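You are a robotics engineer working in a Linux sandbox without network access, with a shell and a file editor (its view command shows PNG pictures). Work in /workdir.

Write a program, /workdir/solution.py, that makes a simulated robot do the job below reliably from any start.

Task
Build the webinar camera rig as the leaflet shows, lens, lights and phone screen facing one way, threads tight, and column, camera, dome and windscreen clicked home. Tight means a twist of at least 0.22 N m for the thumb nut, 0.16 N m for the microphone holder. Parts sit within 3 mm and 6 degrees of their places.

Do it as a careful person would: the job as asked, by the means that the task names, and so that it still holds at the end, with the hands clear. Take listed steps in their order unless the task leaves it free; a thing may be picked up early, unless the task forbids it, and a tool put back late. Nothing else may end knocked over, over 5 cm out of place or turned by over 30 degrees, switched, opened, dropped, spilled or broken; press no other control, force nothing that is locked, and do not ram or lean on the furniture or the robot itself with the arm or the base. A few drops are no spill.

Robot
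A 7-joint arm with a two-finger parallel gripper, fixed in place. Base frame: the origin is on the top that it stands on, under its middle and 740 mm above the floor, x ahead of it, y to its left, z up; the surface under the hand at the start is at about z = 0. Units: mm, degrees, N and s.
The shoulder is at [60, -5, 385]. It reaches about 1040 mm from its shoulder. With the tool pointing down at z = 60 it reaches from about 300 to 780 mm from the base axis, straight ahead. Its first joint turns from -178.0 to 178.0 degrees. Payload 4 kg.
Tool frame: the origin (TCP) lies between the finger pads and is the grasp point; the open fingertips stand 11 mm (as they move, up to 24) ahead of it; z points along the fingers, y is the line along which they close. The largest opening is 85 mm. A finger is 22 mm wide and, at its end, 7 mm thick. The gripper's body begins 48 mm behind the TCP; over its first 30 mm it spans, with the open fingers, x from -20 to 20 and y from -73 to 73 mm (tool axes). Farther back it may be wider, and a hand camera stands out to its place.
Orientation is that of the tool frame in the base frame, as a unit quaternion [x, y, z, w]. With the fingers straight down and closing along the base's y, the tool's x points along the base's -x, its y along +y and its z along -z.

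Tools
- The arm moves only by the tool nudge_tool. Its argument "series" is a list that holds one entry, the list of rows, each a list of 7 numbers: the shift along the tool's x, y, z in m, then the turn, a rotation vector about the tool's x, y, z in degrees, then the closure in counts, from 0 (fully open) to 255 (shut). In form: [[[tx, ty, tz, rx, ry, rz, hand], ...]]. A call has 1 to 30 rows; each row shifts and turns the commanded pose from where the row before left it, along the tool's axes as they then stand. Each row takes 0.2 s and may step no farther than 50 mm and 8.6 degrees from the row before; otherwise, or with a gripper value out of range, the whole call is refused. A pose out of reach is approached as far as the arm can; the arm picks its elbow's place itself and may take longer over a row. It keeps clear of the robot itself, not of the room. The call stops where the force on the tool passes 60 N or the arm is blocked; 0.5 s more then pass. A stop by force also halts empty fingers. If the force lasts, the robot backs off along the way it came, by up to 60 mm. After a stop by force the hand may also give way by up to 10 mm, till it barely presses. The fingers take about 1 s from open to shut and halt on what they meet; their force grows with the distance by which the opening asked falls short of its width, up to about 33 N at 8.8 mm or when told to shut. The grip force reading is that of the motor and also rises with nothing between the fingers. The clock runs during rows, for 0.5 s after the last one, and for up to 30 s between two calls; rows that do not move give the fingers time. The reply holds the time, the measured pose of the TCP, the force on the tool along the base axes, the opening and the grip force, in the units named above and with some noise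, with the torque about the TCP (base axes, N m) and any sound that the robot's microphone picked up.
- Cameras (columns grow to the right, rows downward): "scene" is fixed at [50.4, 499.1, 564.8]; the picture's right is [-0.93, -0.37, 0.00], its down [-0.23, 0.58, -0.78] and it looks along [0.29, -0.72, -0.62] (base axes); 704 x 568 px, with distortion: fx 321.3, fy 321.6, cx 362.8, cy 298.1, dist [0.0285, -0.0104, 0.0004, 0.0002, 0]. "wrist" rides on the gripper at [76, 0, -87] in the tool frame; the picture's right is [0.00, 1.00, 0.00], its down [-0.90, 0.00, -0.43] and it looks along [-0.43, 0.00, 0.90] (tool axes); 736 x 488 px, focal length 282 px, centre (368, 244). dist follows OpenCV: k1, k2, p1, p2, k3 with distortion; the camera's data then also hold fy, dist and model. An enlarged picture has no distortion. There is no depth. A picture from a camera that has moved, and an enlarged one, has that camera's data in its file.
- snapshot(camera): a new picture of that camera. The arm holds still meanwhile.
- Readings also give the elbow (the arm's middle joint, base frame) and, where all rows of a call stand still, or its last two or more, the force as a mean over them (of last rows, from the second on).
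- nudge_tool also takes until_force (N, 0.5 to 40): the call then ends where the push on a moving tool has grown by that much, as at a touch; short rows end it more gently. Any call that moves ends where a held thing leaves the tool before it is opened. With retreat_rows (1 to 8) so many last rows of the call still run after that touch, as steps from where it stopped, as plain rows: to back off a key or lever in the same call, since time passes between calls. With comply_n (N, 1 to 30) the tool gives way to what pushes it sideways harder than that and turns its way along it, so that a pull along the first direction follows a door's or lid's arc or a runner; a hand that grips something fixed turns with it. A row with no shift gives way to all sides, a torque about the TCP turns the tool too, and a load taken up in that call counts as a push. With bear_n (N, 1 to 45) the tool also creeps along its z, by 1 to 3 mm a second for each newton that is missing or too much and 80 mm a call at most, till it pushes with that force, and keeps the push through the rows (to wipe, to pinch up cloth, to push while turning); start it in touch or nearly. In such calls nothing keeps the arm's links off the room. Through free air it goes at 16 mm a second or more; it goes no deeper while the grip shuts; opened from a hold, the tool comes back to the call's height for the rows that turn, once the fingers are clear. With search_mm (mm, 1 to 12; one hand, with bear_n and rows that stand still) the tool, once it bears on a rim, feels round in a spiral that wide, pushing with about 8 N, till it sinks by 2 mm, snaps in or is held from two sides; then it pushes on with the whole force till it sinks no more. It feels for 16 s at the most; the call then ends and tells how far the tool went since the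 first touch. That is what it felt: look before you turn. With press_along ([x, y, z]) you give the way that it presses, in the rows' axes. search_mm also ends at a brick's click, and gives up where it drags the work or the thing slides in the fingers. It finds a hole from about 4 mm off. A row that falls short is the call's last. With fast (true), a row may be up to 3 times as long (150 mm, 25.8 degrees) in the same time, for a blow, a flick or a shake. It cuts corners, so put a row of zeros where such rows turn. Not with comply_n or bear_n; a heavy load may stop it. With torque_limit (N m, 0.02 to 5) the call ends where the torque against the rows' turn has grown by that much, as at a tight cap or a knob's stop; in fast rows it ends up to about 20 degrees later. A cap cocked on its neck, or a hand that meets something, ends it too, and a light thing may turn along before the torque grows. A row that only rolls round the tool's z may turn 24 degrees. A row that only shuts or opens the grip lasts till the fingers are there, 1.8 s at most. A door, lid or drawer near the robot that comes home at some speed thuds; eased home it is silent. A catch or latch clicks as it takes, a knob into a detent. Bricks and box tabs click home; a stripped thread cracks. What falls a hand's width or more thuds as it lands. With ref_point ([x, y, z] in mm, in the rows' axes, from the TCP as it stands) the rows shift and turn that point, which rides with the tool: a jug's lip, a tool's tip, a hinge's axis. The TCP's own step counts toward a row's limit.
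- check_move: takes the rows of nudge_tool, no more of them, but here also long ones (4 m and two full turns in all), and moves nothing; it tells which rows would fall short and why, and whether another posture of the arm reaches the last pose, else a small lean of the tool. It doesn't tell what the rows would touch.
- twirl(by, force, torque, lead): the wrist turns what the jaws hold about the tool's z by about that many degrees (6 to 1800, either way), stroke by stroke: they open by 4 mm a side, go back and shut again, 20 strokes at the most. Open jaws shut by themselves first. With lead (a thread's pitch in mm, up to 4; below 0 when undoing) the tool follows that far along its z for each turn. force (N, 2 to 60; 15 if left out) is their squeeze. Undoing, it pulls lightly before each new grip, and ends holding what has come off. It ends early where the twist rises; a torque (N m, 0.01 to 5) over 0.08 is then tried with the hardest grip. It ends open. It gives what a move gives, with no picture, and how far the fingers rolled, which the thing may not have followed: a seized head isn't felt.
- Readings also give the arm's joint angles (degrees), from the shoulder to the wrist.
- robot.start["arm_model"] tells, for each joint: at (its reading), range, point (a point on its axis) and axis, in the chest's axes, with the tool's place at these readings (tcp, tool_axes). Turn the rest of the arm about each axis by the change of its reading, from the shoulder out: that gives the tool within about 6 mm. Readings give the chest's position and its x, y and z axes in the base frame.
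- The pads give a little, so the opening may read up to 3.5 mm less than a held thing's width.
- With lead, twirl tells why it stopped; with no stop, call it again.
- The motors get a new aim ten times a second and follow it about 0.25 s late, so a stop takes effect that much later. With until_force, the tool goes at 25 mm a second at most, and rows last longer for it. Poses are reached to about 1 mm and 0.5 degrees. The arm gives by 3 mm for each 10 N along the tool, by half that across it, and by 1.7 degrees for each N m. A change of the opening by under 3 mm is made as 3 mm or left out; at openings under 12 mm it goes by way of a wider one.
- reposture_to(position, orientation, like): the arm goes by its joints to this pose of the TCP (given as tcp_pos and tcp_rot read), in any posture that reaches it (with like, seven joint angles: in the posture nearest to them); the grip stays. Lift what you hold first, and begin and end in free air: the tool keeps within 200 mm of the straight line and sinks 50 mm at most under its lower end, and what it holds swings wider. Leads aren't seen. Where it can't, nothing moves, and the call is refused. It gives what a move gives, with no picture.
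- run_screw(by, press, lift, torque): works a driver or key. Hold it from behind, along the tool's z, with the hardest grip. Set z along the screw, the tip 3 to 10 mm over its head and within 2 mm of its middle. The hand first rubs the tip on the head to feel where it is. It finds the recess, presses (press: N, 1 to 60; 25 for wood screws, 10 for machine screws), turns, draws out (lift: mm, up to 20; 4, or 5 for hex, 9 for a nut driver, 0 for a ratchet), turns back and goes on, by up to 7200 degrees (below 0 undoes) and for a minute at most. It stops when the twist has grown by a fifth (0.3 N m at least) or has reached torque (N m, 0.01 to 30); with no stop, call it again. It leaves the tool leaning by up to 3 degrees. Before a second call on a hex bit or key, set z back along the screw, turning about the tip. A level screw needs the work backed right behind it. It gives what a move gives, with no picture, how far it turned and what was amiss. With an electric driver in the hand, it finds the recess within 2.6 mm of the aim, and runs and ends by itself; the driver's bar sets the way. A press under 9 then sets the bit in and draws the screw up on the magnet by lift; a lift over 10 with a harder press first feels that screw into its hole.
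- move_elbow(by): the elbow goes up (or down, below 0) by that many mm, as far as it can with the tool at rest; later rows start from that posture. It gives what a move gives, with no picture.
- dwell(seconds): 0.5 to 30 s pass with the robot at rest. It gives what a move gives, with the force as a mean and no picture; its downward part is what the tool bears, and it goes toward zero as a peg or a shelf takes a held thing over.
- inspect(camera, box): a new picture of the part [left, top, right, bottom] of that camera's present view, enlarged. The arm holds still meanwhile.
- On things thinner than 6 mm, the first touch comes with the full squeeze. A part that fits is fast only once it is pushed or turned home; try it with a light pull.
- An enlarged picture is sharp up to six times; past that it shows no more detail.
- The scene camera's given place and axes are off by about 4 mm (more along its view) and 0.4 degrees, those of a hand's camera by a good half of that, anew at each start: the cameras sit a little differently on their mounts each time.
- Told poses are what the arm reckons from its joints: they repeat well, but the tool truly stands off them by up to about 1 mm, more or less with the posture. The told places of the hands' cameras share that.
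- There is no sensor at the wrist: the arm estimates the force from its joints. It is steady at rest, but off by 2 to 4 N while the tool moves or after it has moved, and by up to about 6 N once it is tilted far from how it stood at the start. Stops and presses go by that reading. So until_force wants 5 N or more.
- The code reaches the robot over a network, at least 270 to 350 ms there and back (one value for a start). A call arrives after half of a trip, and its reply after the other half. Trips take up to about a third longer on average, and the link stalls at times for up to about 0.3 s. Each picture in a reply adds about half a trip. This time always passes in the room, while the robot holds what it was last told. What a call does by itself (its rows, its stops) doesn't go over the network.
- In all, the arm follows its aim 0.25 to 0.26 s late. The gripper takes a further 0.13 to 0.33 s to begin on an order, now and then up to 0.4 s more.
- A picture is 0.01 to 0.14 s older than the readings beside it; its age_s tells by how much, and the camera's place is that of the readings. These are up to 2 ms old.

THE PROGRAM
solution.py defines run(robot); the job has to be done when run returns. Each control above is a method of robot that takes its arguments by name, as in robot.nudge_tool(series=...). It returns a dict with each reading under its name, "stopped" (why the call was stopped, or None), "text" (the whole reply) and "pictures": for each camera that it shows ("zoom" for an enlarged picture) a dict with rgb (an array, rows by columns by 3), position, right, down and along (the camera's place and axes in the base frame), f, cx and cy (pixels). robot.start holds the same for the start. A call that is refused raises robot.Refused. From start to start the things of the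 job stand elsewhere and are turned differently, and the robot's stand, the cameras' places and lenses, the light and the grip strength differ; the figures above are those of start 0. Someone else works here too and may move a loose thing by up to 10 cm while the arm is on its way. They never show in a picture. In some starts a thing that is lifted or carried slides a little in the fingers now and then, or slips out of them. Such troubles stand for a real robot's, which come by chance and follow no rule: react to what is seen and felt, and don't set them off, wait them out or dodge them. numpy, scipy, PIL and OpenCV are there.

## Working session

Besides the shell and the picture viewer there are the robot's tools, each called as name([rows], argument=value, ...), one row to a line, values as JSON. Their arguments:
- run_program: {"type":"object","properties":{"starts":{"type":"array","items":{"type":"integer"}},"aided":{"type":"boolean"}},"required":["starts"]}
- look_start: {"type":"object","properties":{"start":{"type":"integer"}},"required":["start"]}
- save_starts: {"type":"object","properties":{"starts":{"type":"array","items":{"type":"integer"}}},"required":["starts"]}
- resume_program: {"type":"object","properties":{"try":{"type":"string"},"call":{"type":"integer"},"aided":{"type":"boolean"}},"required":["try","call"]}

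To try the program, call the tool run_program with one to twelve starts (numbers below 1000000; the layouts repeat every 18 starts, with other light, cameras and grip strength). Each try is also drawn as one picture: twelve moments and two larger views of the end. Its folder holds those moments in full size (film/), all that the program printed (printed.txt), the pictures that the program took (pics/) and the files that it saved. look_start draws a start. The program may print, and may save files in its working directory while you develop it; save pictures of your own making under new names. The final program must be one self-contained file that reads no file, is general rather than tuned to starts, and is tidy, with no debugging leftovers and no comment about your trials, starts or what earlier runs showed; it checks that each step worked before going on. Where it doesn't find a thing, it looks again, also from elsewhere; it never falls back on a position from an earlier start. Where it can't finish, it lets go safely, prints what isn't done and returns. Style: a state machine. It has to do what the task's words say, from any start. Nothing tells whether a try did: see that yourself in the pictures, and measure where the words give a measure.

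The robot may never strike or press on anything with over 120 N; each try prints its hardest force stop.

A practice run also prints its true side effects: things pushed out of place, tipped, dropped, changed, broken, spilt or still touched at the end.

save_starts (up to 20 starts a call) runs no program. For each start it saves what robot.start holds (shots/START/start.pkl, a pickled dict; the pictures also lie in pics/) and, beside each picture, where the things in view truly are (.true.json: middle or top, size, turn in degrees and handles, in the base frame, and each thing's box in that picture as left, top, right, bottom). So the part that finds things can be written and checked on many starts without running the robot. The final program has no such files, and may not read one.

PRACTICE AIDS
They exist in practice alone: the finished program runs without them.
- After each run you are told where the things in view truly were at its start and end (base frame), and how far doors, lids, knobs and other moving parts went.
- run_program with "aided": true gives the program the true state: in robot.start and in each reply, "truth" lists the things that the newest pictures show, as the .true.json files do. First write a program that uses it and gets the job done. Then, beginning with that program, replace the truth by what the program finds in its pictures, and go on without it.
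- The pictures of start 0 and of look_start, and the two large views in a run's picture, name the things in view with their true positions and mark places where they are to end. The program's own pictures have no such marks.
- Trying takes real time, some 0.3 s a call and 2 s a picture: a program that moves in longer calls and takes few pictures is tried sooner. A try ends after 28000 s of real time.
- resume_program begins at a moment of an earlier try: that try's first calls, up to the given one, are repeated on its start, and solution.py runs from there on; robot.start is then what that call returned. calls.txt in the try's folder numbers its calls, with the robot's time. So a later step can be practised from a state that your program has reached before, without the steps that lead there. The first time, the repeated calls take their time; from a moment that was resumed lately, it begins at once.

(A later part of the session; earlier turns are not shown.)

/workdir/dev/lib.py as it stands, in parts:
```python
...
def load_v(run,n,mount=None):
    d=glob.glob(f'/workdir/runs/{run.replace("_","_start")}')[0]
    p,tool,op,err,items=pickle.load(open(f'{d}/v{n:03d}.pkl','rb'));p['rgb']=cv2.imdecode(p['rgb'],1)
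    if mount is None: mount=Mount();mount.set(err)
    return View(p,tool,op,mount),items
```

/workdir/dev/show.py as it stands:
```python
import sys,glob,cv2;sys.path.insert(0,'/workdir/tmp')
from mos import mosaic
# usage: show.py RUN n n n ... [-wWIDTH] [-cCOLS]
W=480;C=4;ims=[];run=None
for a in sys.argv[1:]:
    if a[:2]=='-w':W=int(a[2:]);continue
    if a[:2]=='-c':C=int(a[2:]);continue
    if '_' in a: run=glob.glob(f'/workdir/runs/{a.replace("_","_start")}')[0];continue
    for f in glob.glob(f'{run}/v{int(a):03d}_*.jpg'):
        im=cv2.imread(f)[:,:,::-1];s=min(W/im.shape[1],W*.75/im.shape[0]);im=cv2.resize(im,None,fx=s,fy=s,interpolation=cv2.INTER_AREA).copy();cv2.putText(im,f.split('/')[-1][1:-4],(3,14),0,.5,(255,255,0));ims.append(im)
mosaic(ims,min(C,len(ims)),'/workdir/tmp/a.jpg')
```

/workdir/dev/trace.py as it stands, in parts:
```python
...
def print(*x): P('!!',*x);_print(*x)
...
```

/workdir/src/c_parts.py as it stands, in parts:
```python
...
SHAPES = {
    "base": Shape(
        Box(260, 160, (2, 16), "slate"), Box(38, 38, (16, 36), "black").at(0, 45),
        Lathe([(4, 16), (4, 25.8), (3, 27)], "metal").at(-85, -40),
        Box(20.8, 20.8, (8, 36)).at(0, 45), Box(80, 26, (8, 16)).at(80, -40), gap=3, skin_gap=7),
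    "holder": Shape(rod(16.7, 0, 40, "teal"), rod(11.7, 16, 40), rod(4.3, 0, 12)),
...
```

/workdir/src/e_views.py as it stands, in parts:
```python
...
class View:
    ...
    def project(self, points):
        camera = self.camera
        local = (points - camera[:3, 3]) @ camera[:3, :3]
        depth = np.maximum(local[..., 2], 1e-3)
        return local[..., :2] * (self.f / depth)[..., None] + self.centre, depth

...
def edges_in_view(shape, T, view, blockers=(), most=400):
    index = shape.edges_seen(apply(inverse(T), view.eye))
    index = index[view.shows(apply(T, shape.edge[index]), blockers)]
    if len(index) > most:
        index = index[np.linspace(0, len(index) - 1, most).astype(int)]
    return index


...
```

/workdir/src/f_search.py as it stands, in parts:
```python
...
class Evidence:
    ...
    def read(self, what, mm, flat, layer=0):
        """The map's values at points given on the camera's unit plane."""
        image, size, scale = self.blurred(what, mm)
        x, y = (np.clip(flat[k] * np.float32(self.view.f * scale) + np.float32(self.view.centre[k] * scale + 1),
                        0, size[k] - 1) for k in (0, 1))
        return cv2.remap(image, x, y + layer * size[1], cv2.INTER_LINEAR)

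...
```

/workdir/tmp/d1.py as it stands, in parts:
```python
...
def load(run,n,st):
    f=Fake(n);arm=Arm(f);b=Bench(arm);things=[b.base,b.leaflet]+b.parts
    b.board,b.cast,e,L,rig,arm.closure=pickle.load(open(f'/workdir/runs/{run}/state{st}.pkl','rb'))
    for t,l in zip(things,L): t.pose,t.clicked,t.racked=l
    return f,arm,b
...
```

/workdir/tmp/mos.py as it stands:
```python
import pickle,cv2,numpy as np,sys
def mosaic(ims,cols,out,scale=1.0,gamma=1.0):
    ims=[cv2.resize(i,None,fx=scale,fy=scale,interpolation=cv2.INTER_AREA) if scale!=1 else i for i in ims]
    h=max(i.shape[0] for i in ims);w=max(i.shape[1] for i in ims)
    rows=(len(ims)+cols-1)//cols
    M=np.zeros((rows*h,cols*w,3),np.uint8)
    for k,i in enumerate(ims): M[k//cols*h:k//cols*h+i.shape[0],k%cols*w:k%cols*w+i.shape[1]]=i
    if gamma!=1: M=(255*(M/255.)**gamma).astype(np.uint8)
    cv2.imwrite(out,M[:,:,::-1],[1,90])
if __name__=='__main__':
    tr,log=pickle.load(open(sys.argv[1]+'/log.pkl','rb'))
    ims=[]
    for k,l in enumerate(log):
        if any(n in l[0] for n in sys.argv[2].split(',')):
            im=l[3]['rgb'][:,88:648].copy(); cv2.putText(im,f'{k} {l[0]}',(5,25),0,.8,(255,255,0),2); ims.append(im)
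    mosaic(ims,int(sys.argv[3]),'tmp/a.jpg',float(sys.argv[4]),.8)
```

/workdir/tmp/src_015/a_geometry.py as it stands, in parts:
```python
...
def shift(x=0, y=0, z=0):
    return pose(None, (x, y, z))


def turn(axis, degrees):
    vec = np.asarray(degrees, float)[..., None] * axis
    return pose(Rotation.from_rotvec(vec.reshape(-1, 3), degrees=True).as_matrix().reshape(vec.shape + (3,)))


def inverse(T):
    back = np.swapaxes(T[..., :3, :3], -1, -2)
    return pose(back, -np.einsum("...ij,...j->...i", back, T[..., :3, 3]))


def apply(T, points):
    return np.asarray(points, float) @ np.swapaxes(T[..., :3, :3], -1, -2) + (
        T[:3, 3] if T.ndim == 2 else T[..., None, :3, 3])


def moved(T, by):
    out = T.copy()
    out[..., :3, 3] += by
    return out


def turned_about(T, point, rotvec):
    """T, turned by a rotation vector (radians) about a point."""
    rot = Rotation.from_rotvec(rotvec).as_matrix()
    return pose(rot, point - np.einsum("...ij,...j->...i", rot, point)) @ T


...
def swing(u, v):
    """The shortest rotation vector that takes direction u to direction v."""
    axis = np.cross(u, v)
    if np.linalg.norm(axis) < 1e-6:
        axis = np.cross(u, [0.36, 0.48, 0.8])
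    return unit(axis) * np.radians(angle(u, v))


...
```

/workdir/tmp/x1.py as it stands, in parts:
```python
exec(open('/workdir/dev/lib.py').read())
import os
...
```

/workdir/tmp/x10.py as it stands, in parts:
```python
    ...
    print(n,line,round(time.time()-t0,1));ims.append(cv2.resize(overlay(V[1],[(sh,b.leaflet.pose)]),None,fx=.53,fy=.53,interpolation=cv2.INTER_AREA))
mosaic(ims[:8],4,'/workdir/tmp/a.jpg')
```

```bash
cd /workdir && tail -5 dev/lib.py; python3 - <<'E'
import json
for t in json.load(open('/workdir/shots/0/pics/000_scene.true.json'))['things']: print(t['name'],t.get('size'),t.get('centre'),t.get('yaw'))
E
cat > tmp/z1.py <<'E'
exec(open('/workdir/dev/lib.py').read())
ims=[]
for run,n in (('017_36',106),('017_36',107),('017_36',108),('017_36',110)):
    v,items=load_v(run,n)[:2]
    k,T=items[0];sh=SHAPES[k] if isinstance(k,str) else k
    print(n,v.size,v.f,(inverse(v.tool)@T)[:3,3],Rotation.from_matrix((inverse(v.tool)@T)[:3,:3]).as_euler('xyz',degrees=True))
    cs=apply(T,[(s*30.9,0,z) for s in(1,-1) for z in (0,66)]);cs=cs[np.argsort(np.linalg.norm(cs-v.eye,axis=1))[:3]]
    for c in cs:
        u,d=v.project(c);r=8*v.f/d;S=300;kk=S/(2*r);o=u-r
        im=cv2.warpAffine((255*(v.rgb/255.)**.7).astype(np.uint8),np.array([[kk,0,-o[0]*kk],[0,kk,-o[1]*kk]]),(S,S),flags=cv2.INTER_CUBIC)
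        idx=edges_in_view(sh,T,v,most=3000)
        for p in (v.project(apply(T,sh.edge[idx]))[0]-o)*kk: cv2.circle(im,(int(p[0]),int(p[1])),2,(0,255,0),-1)
        ims.append(im)
mosaic(ims,6,'/workdir/tmp/a.jpg')
E
OMP_NUM_THREADS=1 timeout 100 python3 tmp/z1.py
```

```text
def load_v(run,n,mount=None):
    d=glob.glob(f'/workdir/runs/{run.replace("_","_start")}')[0]
    p,tool,op,err,items=pickle.load(open(f'{d}/v{n:03d}.pkl','rb'));p['rgb']=cv2.imdecode(p['rgb'],1)
    if mount is None: mount=Mount();mount.set(err)
    return View(p,tool,op,mount),items
crossbar [270.0, 90.0, 18.0] [564.0, 82.0, 29.0] 135.0
thick washer [28.0, 28.0, 5.0] [700.0, -50.0, 19.0] 135.0
video light [74.0, 24.0, 73.0] [396.0, 141.0, 28.0] -115.0
diffuser [62.0, 4.0, 66.0] [421.0, 237.0, 41.0] 135.0
video light [74.0, 24.0, 73.0] [331.0, 233.0, 20.0] -128.0
diffuser [62.0, 4.0, 66.0] [343.0, 315.0, 41.0] 135.0
pencil microphone [22.0, 22.0, 88.0] [769.0, -177.0, 52.0] -178.0
phone cradle [78.0, 24.0, 34.0] [276.0, 92.0, 25.0] 135.0
pink phone [66.0, 9.0, 134.0] [198.0, 170.0, 75.0] 135.0
square column [36.0, 36.0, 151.0] [722.0, -275.0, 23.0] -131.0
thumb nut [34.0, 34.0, 18.0] [544.0, -232.0, 17.0] 139.0
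small camera [58.0, 49.0, 55.0] [643.0, -357.0, 36.0] 124.0
signal dome [18.0, 18.0, 23.0] [607.0, -249.0, 17.0] -82.0
microphone holder [34.0, 34.0, 40.0] [653.0, -166.0, 28.0] 106.0
foam windscreen [36.0, 36.0, 41.0] [798.0, -214.0, 29.0] -140.0
rig leaflet [420.0, 193.0, 265.0] [278.0, -250.0, 133.0] 137.0
106 [736 488] 926.7 [  2.3    1.31 129.92] [179.97   2.13   0.01]
107 [736 488] 631.0 [ 1.14 -0.4  77.21] [-179.96   -0.48 -179.02]
108 [736 936] 1376.4 [ 2.57 -0.6  77.1 ] [ 179.94   -1.41 -178.98]
110 [736 936] 1374.8 [ 5.95 -0.64 76.98] [ 179.73   -3.75 -179.37]
```

View /workdir/tmp/a.jpg

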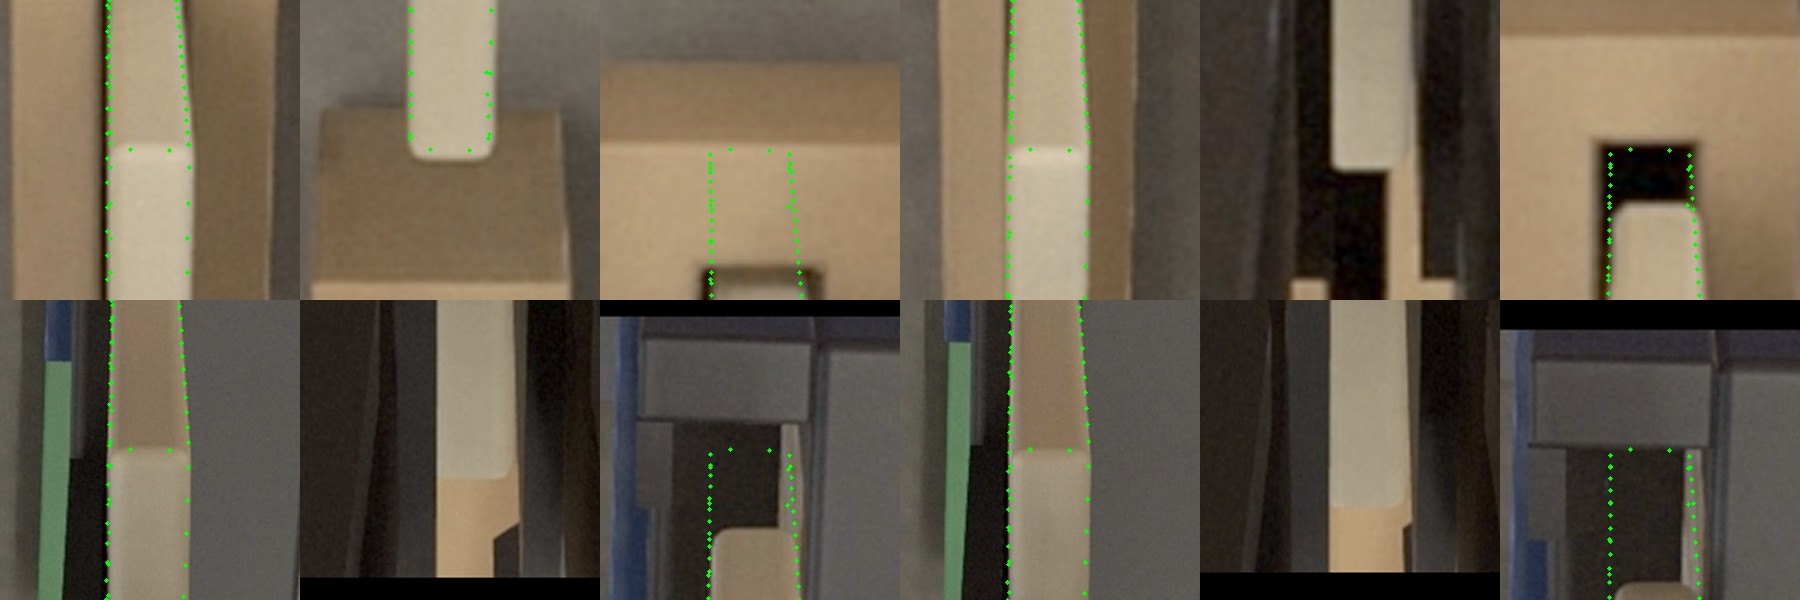

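```bash
cd /workdir && python3 dev/show.py 017_40 181 182 193 194 196 197 200 201 202 -c3 -w560
```

```text
(no output)
```

View /workdir/tmp/a.jpg

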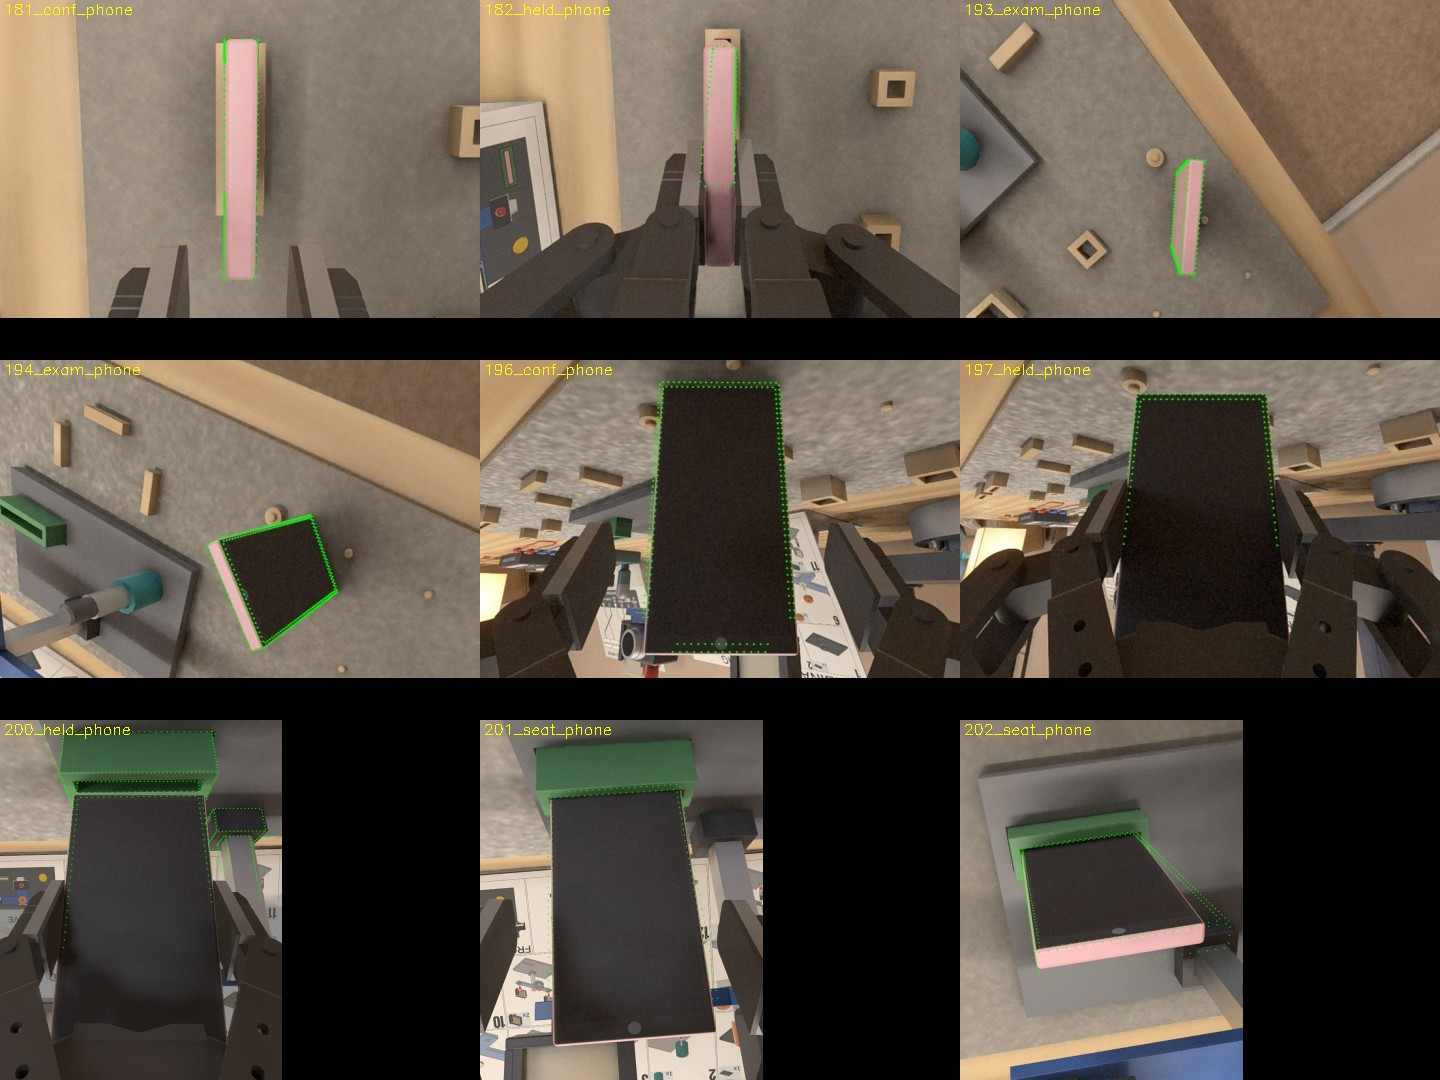

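```bash
cd /workdir && python3 dev/show.py 017_40 67 69 70 83 84 85 104 017_37 94 96 98 -c4 -w440
```

```text
(no output)
```

View /workdir/tmp/a.jpg

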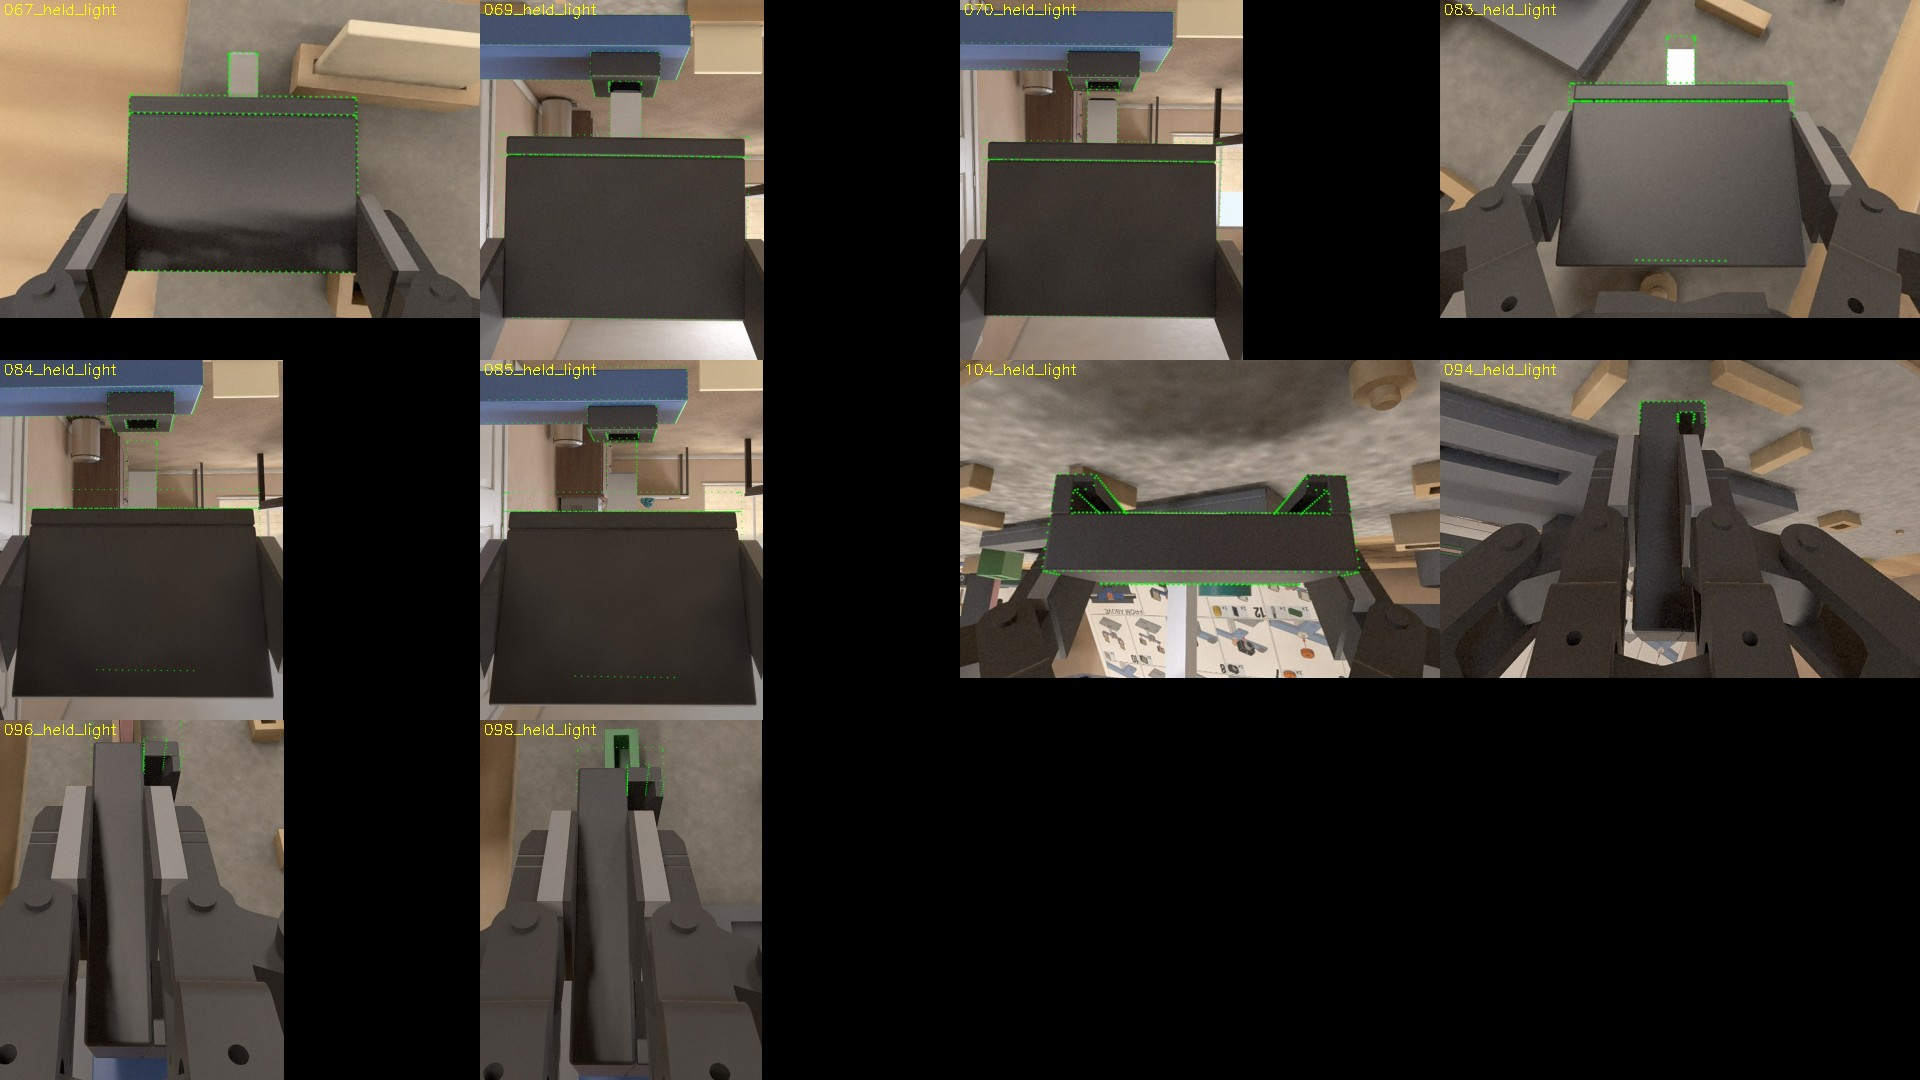

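```bash
cd /workdir && cp -r src tmp/src_017; for s in 36 37 38 39 40 41; do echo "== $s"; grep -E "^==|held .*\[" runs/017_start$s/o.txt | sed -E 's/ call.*//; s/\[ +/[/g; s/ +/ /g' | awk '/^==/{name=$2" "$3; next} {gsub(/[\[\]]/," "); if (name !~ /diffuser|phone/ && (sqrt($5^2+$6^2+$7^2)>1.6 || sqrt($8^2+$9^2+$10^2)>3)) print name, $0}' | sed -E 's/ +/ /g'; done; grep -B3 -h "left the tool" runs/017_start{36,37,41}/o.txt | cut -c1-150
```

```text
== 36
column held 0.61 op 20.00 0.6 0.1 1.7 0.1 1.8 -0.1 19
column held 0.86 op 20.00 1.5 0. -4.6 0. -2.3 -0.1 23
left light held 0.61 op 74.00 0.6 0.1 -0. -0.2 -5.9 0.1 78
left light held 0.71 op 74.00 -4.3 -0. 2.4 0.7 1.4 0.3 79
== 37
column held 0.89 op 20.10 -0.2 0.7 -0.5 -4.5 0.5 -2.4 14
left light held 0.83 op 74.10 -0.5 -0. -0.8 0.6 -5.9 0.1 72
left light held 0.87 op 74.10 0.1 -0.1 0.2 0.3 3. 0.4 73
right light held 0.78 op 56.10 2.8 0.2 3.2 1. -0.2 0.2 87
right light held 0.59 op 13.90 7. 0. 6. -1.3 12.4 -0.5 96
right light held 0.56 op 13.90 1. -0. 1.3 -0.4 1.6 -0.1 97
right light held 0.56 op 13.90 -2.6 0.1 2.4 -0.1 -0.8 0.2 98
right light held 0.55 op 13.90 -1.4 0.2 1.5 0. -0.4 -0.2 99
right light held 0.68 op 74.80 -0.8 0.2 -2.7 -1.7 0.9 0.5 108
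== 38
column held 0.82 op 20.00 1.6 0.2 1.3 -1.2 0. -0.7 25
== 39
left light held 0.76 op 73.90 1.1 0.2 1.4 -0.9 15.4 -0.5 59
left light held 0.76 op 73.90 5.2 -0.1 3.1 -0.1 -0.7 -0. 60
== 40
right light held 0.78 op 74.00 2.7 -0.2 -2.3 -0.5 8.9 -0.2 69
right light held 0.73 op 74.00 2.7 0.1 0.1 -0.6 13.8 -0.8 83
right light held 0.75 op 74.00 5. -0.2 3.4 -0.3 2.7 -0.1 84
right light held 0.72 op 74.00 0.4 0.6 0.9 -1.1 9.7 -0.3 93
right light held 0.81 op 74.00 1. -0.2 -1.9 3.3 0. 1.2 95
cradle held 0.86 op 78.00 -0.1 -0.1 -0.7 0.2 3. 0. 167
== 41
clear right held 0.79 op 74.10 3.2 0.1 11.4 -0.3 10.8 -0.2 5
clear column held 0.76 op 19.90 0.3 0.4 2.7 -1.3 1.4 -0.3 10
clear column held 0.71 op 19.90 -0.2 0.7 -0.6 -3.8 0.3 0. 11
column held 0.78 op 19.90 0.1 -0.1 -3.5 0.1 -1. 0.1 25
column held 0.67 op 19.90 -1.8 -0.1 15.8 0.1 7.7 0.3 31
column held 0.77 op 19.90 -1.9 -0. 1.3 0.6 0.4 -0.3 32
  plan final 1.04 tilt 1>0 w 58.0 slack 7.0 at [ 0.   0.  32.4]  cpu 178
  confirm True 0.76 [-0.1 -0.1 -0. ][-0.1  0.1  0. ] 53
  held 0.73 op 58.00  54
   #262 nudge_[] t=817 h=55.2 F=[0.2, -0.3, 0.4] row 7: the held thing left the tool heard: thud
--
  plan final 10.47 tilt 30>30 w 30.0 slack 7.0 at [40.4  0.  19.3]  cpu 105
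  confirm True 0.92 [0.1 0.1 0.1][ 0.  -0.1 -0.1] 20
  held 0.84 op 29.90  21
   #131 nudge_[] t=399 h=-6.5 F=[-0.9, 1.8, -1.7] row 3: the held thing left the tool 
--
!! left diffuser: the arm fell short on its way (stopped in row 4: the force on the tool passed its limit at 60 N (the readings are from after the sto
   #717 nudge_[] t=1740 h=216.2 F=[0.4, -7.1, 2.2]  stops so far: 3, the hardest at 81 N
  held 0.61 op 6.10 [-0.8  1.1 -0.8][ 0.1 -3.5 -1.1] 146
   #719 nudge_[] t=1742 h=193.1 F=[-0.4, 0.7, 0.3] row 1: the held thing left the tool heard: thud, thud | stops so far: 3, the hardest at 81 N
--
== crossbar call 179 base [-0.4 -0.3  0.3][-0.3  0.   0.1] t 428.80 cpu 110 real 926 MB 475
  plan final 10.52 tilt 0>0 w 40.0 slack 7.0 at [  0.  -27.8  25.7]  cpu 111
  confirm True 0.84 [-0.5  0.5  0.3][-0.1 -0.1 -0.1] 35
   #187 nudge_[14] t=450 h=-89.8 F=[-1.4, -0.3, -0.4] row 7: the held thing left the tool 
```

```bash
cd /workdir && cat dev/ed.py && cat > tmp/h0.py <<'E'
exec(open('/workdir/dev/lib.py').read())
import os
from scipy.spatial import cKDTree
def sequences(run):
    d=f'/workdir/runs/{run.replace("_","_start")}';names=sorted(os.path.basename(f)[1:-4] for f in glob.glob(d+'/v*.jpg'));seqs=[]
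    for nm in names:
        n,what,kind=nm.split('_');n=int(n)
        if what=='conf': seqs.append([run,kind,n,[]])
        elif what=='held': seqs[-1][3].append(n)
    return [s for s in seqs if s[3]]
def first_prior(run,kind,c,h):
    vc,ic=load_v(run,c);vh,ih=load_v(run,h)
    T=ic[0][1];lift=30
    if kind in('diffuser','phone') and np.linalg.norm(T[2,3]-8)<3 and T[2,2]>.99:
        top=apply(T,SHAPES[kind].high*Z);yaw=np.degrees(np.arctan2(T[1,0],T[0,0]));T=shift(top[0],top[1],8)@turn(Z,yaw)
    held=inverse(moved(vh.tool,-lift*Z))@T
    ax=held[1,:3];k=np.abs(ax).argmax()
    if not SHAPES[kind].round and abs(ax[k])>.99:
        c=apply(held,SHAPES[kind].middle);held=turned_about(held,c,swing(held[:3,k]*np.sign(ax[k]),Y))
    held=moved(held,(apply(ih and inverse(vh.tool)@ih[0][1],SHAPES[kind].middle)-apply(held,SHAPES[kind].middle))*Y)
    return held
def dd(A,B,c):
    A,B=A@shift(*c),B@shift(*c)
    return np.r_[(B-A)[:3,3],Rotation.from_matrix(B[:3,:3]@A[:3,:3].T).as_rotvec(degrees=True)]
RUNS=['017_%d'%s for s in range(36,42)]
E
cat > tmp/h1.py <<'E'
exec(open('/workdir/tmp/h0.py').read())
for r in RUNS:
    S=sequences(r);print(r,[(s[1][:4],s[2],len(s[3])) for s in S])
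E
OMP_NUM_THREADS=1 timeout 100 python3 tmp/h1.py
```

```text
def sub(p,a,b):
    p=p if p[0]=='/' else __import__('glob').glob(f'/workdir/src/{p}_*.py')[0]
    s=open(p).read(); assert a in s,(p,a); open(p,'w').write(s.replace(a,b))
def between(p,a,b,new):
    p=p if p[0]=='/' else __import__('glob').glob(f'/workdir/src/{p}_*.py')[0]
    s=open(p).read(); i=s.index(a); j=s.index(b,i) if b else len(s); open(p,'w').write(s[:i]+new+s[j:])
017_36 [('ligh', 3, 2), ('hold', 8, 2), ('colu', 17, 2), ('colu', 22, 2), ('cros', 27, 2), ('ligh', 34, 2), ('wash', 37, 2), ('nut', 44, 2), ('came', 53, 1), ('came', 57, 2), ('dome', 64, 2), ('dome', 69, 2), ('ligh', 76, 4), ('ligh', 85, 3), ('ligh', 91, 2), ('ligh', 96, 2), ('diff', 101, 2), ('diff', 106, 11)]
017_37 [('hold', 3, 2), ('colu', 12, 5), ('cros', 20, 1), ('cros', 25, 4), ('wash', 32, 3), ('nut', 40, 2), ('came', 49, 3), ('dome', 57, 4), ('ligh', 66, 2), ('ligh', 71, 4), ('ligh', 80, 2), ('ligh', 85, 2), ('ligh', 93, 8), ('ligh', 107, 3), ('diff', 113, 8), ('diff', 124, 4), ('diff', 131, 15), ('diff', 157, 2)]
017_38 [('crad', 3, 2), ('hold', 8, 3), ('colu', 18, 2), ('colu', 23, 3), ('cros', 29, 2), ('wash', 34, 2), ('nut', 41, 2), ('came', 50, 2), ('dome', 57, 2), ('dome', 62, 3), ('ligh', 70, 3), ('ligh', 78, 2), ('ligh', 83, 3), ('diff', 89, 3), ('diff', 95, 10), ('crad', 110, 3), ('crad', 116, 3), ('crad', 122, 3), ('crad', 128, 3), ('crad', 134, 11), ('crad', 148, 5), ('crad', 156, 3), ('crad', 165, 3), ('crad', 171, 4), ('crad', 178, 5)]
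017_39 [('hold', 3, 2), ('colu', 12, 3), ('cros', 18, 2), ('wash', 23, 2), ('nut', 30, 2), ('came', 39, 2), ('dome', 46, 2), ('ligh', 53, 2), ('ligh', 58, 2), ('ligh', 67, 2), ('ligh', 72, 3), ('diff', 78, 14), ('diff', 95, 4), ('diff', 102, 5)]
017_40 [('hold', 3, 4), ('colu', 14, 4), ('cros', 21, 3), ('wash', 27, 3), ('nut', 35, 2), ('came', 44, 2), ('dome', 51, 3), ('ligh', 59, 2), ('ligh', 66, 13), ('ligh', 82, 3), ('ligh', 91, 4), ('ligh', 98, 2), ('ligh', 103, 3), ('diff', 109, 2), ('diff', 114, 2), ('crad', 121, 2), ('crad', 126, 3), ('crad', 132, 3), ('crad', 142, 3), ('crad', 148, 3), ('crad', 154, 3), ('crad', 160, 3), ('crad', 166, 4), ('micr', 175, 3), ('phon', 181, 11), ('phon', 196, 4)]
017_41 [('ligh', 3, 3), ('colu', 9, 2), ('hold', 14, 3), ('colu', 24, 2), ('colu', 29, 3), ('cros', 39, 3), ('wash', 45, 2), ('nut', 52, 2), ('came', 61, 3), ('dome', 69, 2), ('ligh', 76, 3), ('ligh', 84, 2), ('ligh', 89, 3), ('diff', 95, 4), ('diff', 102, 21), ('diff', 126, 4)]
```

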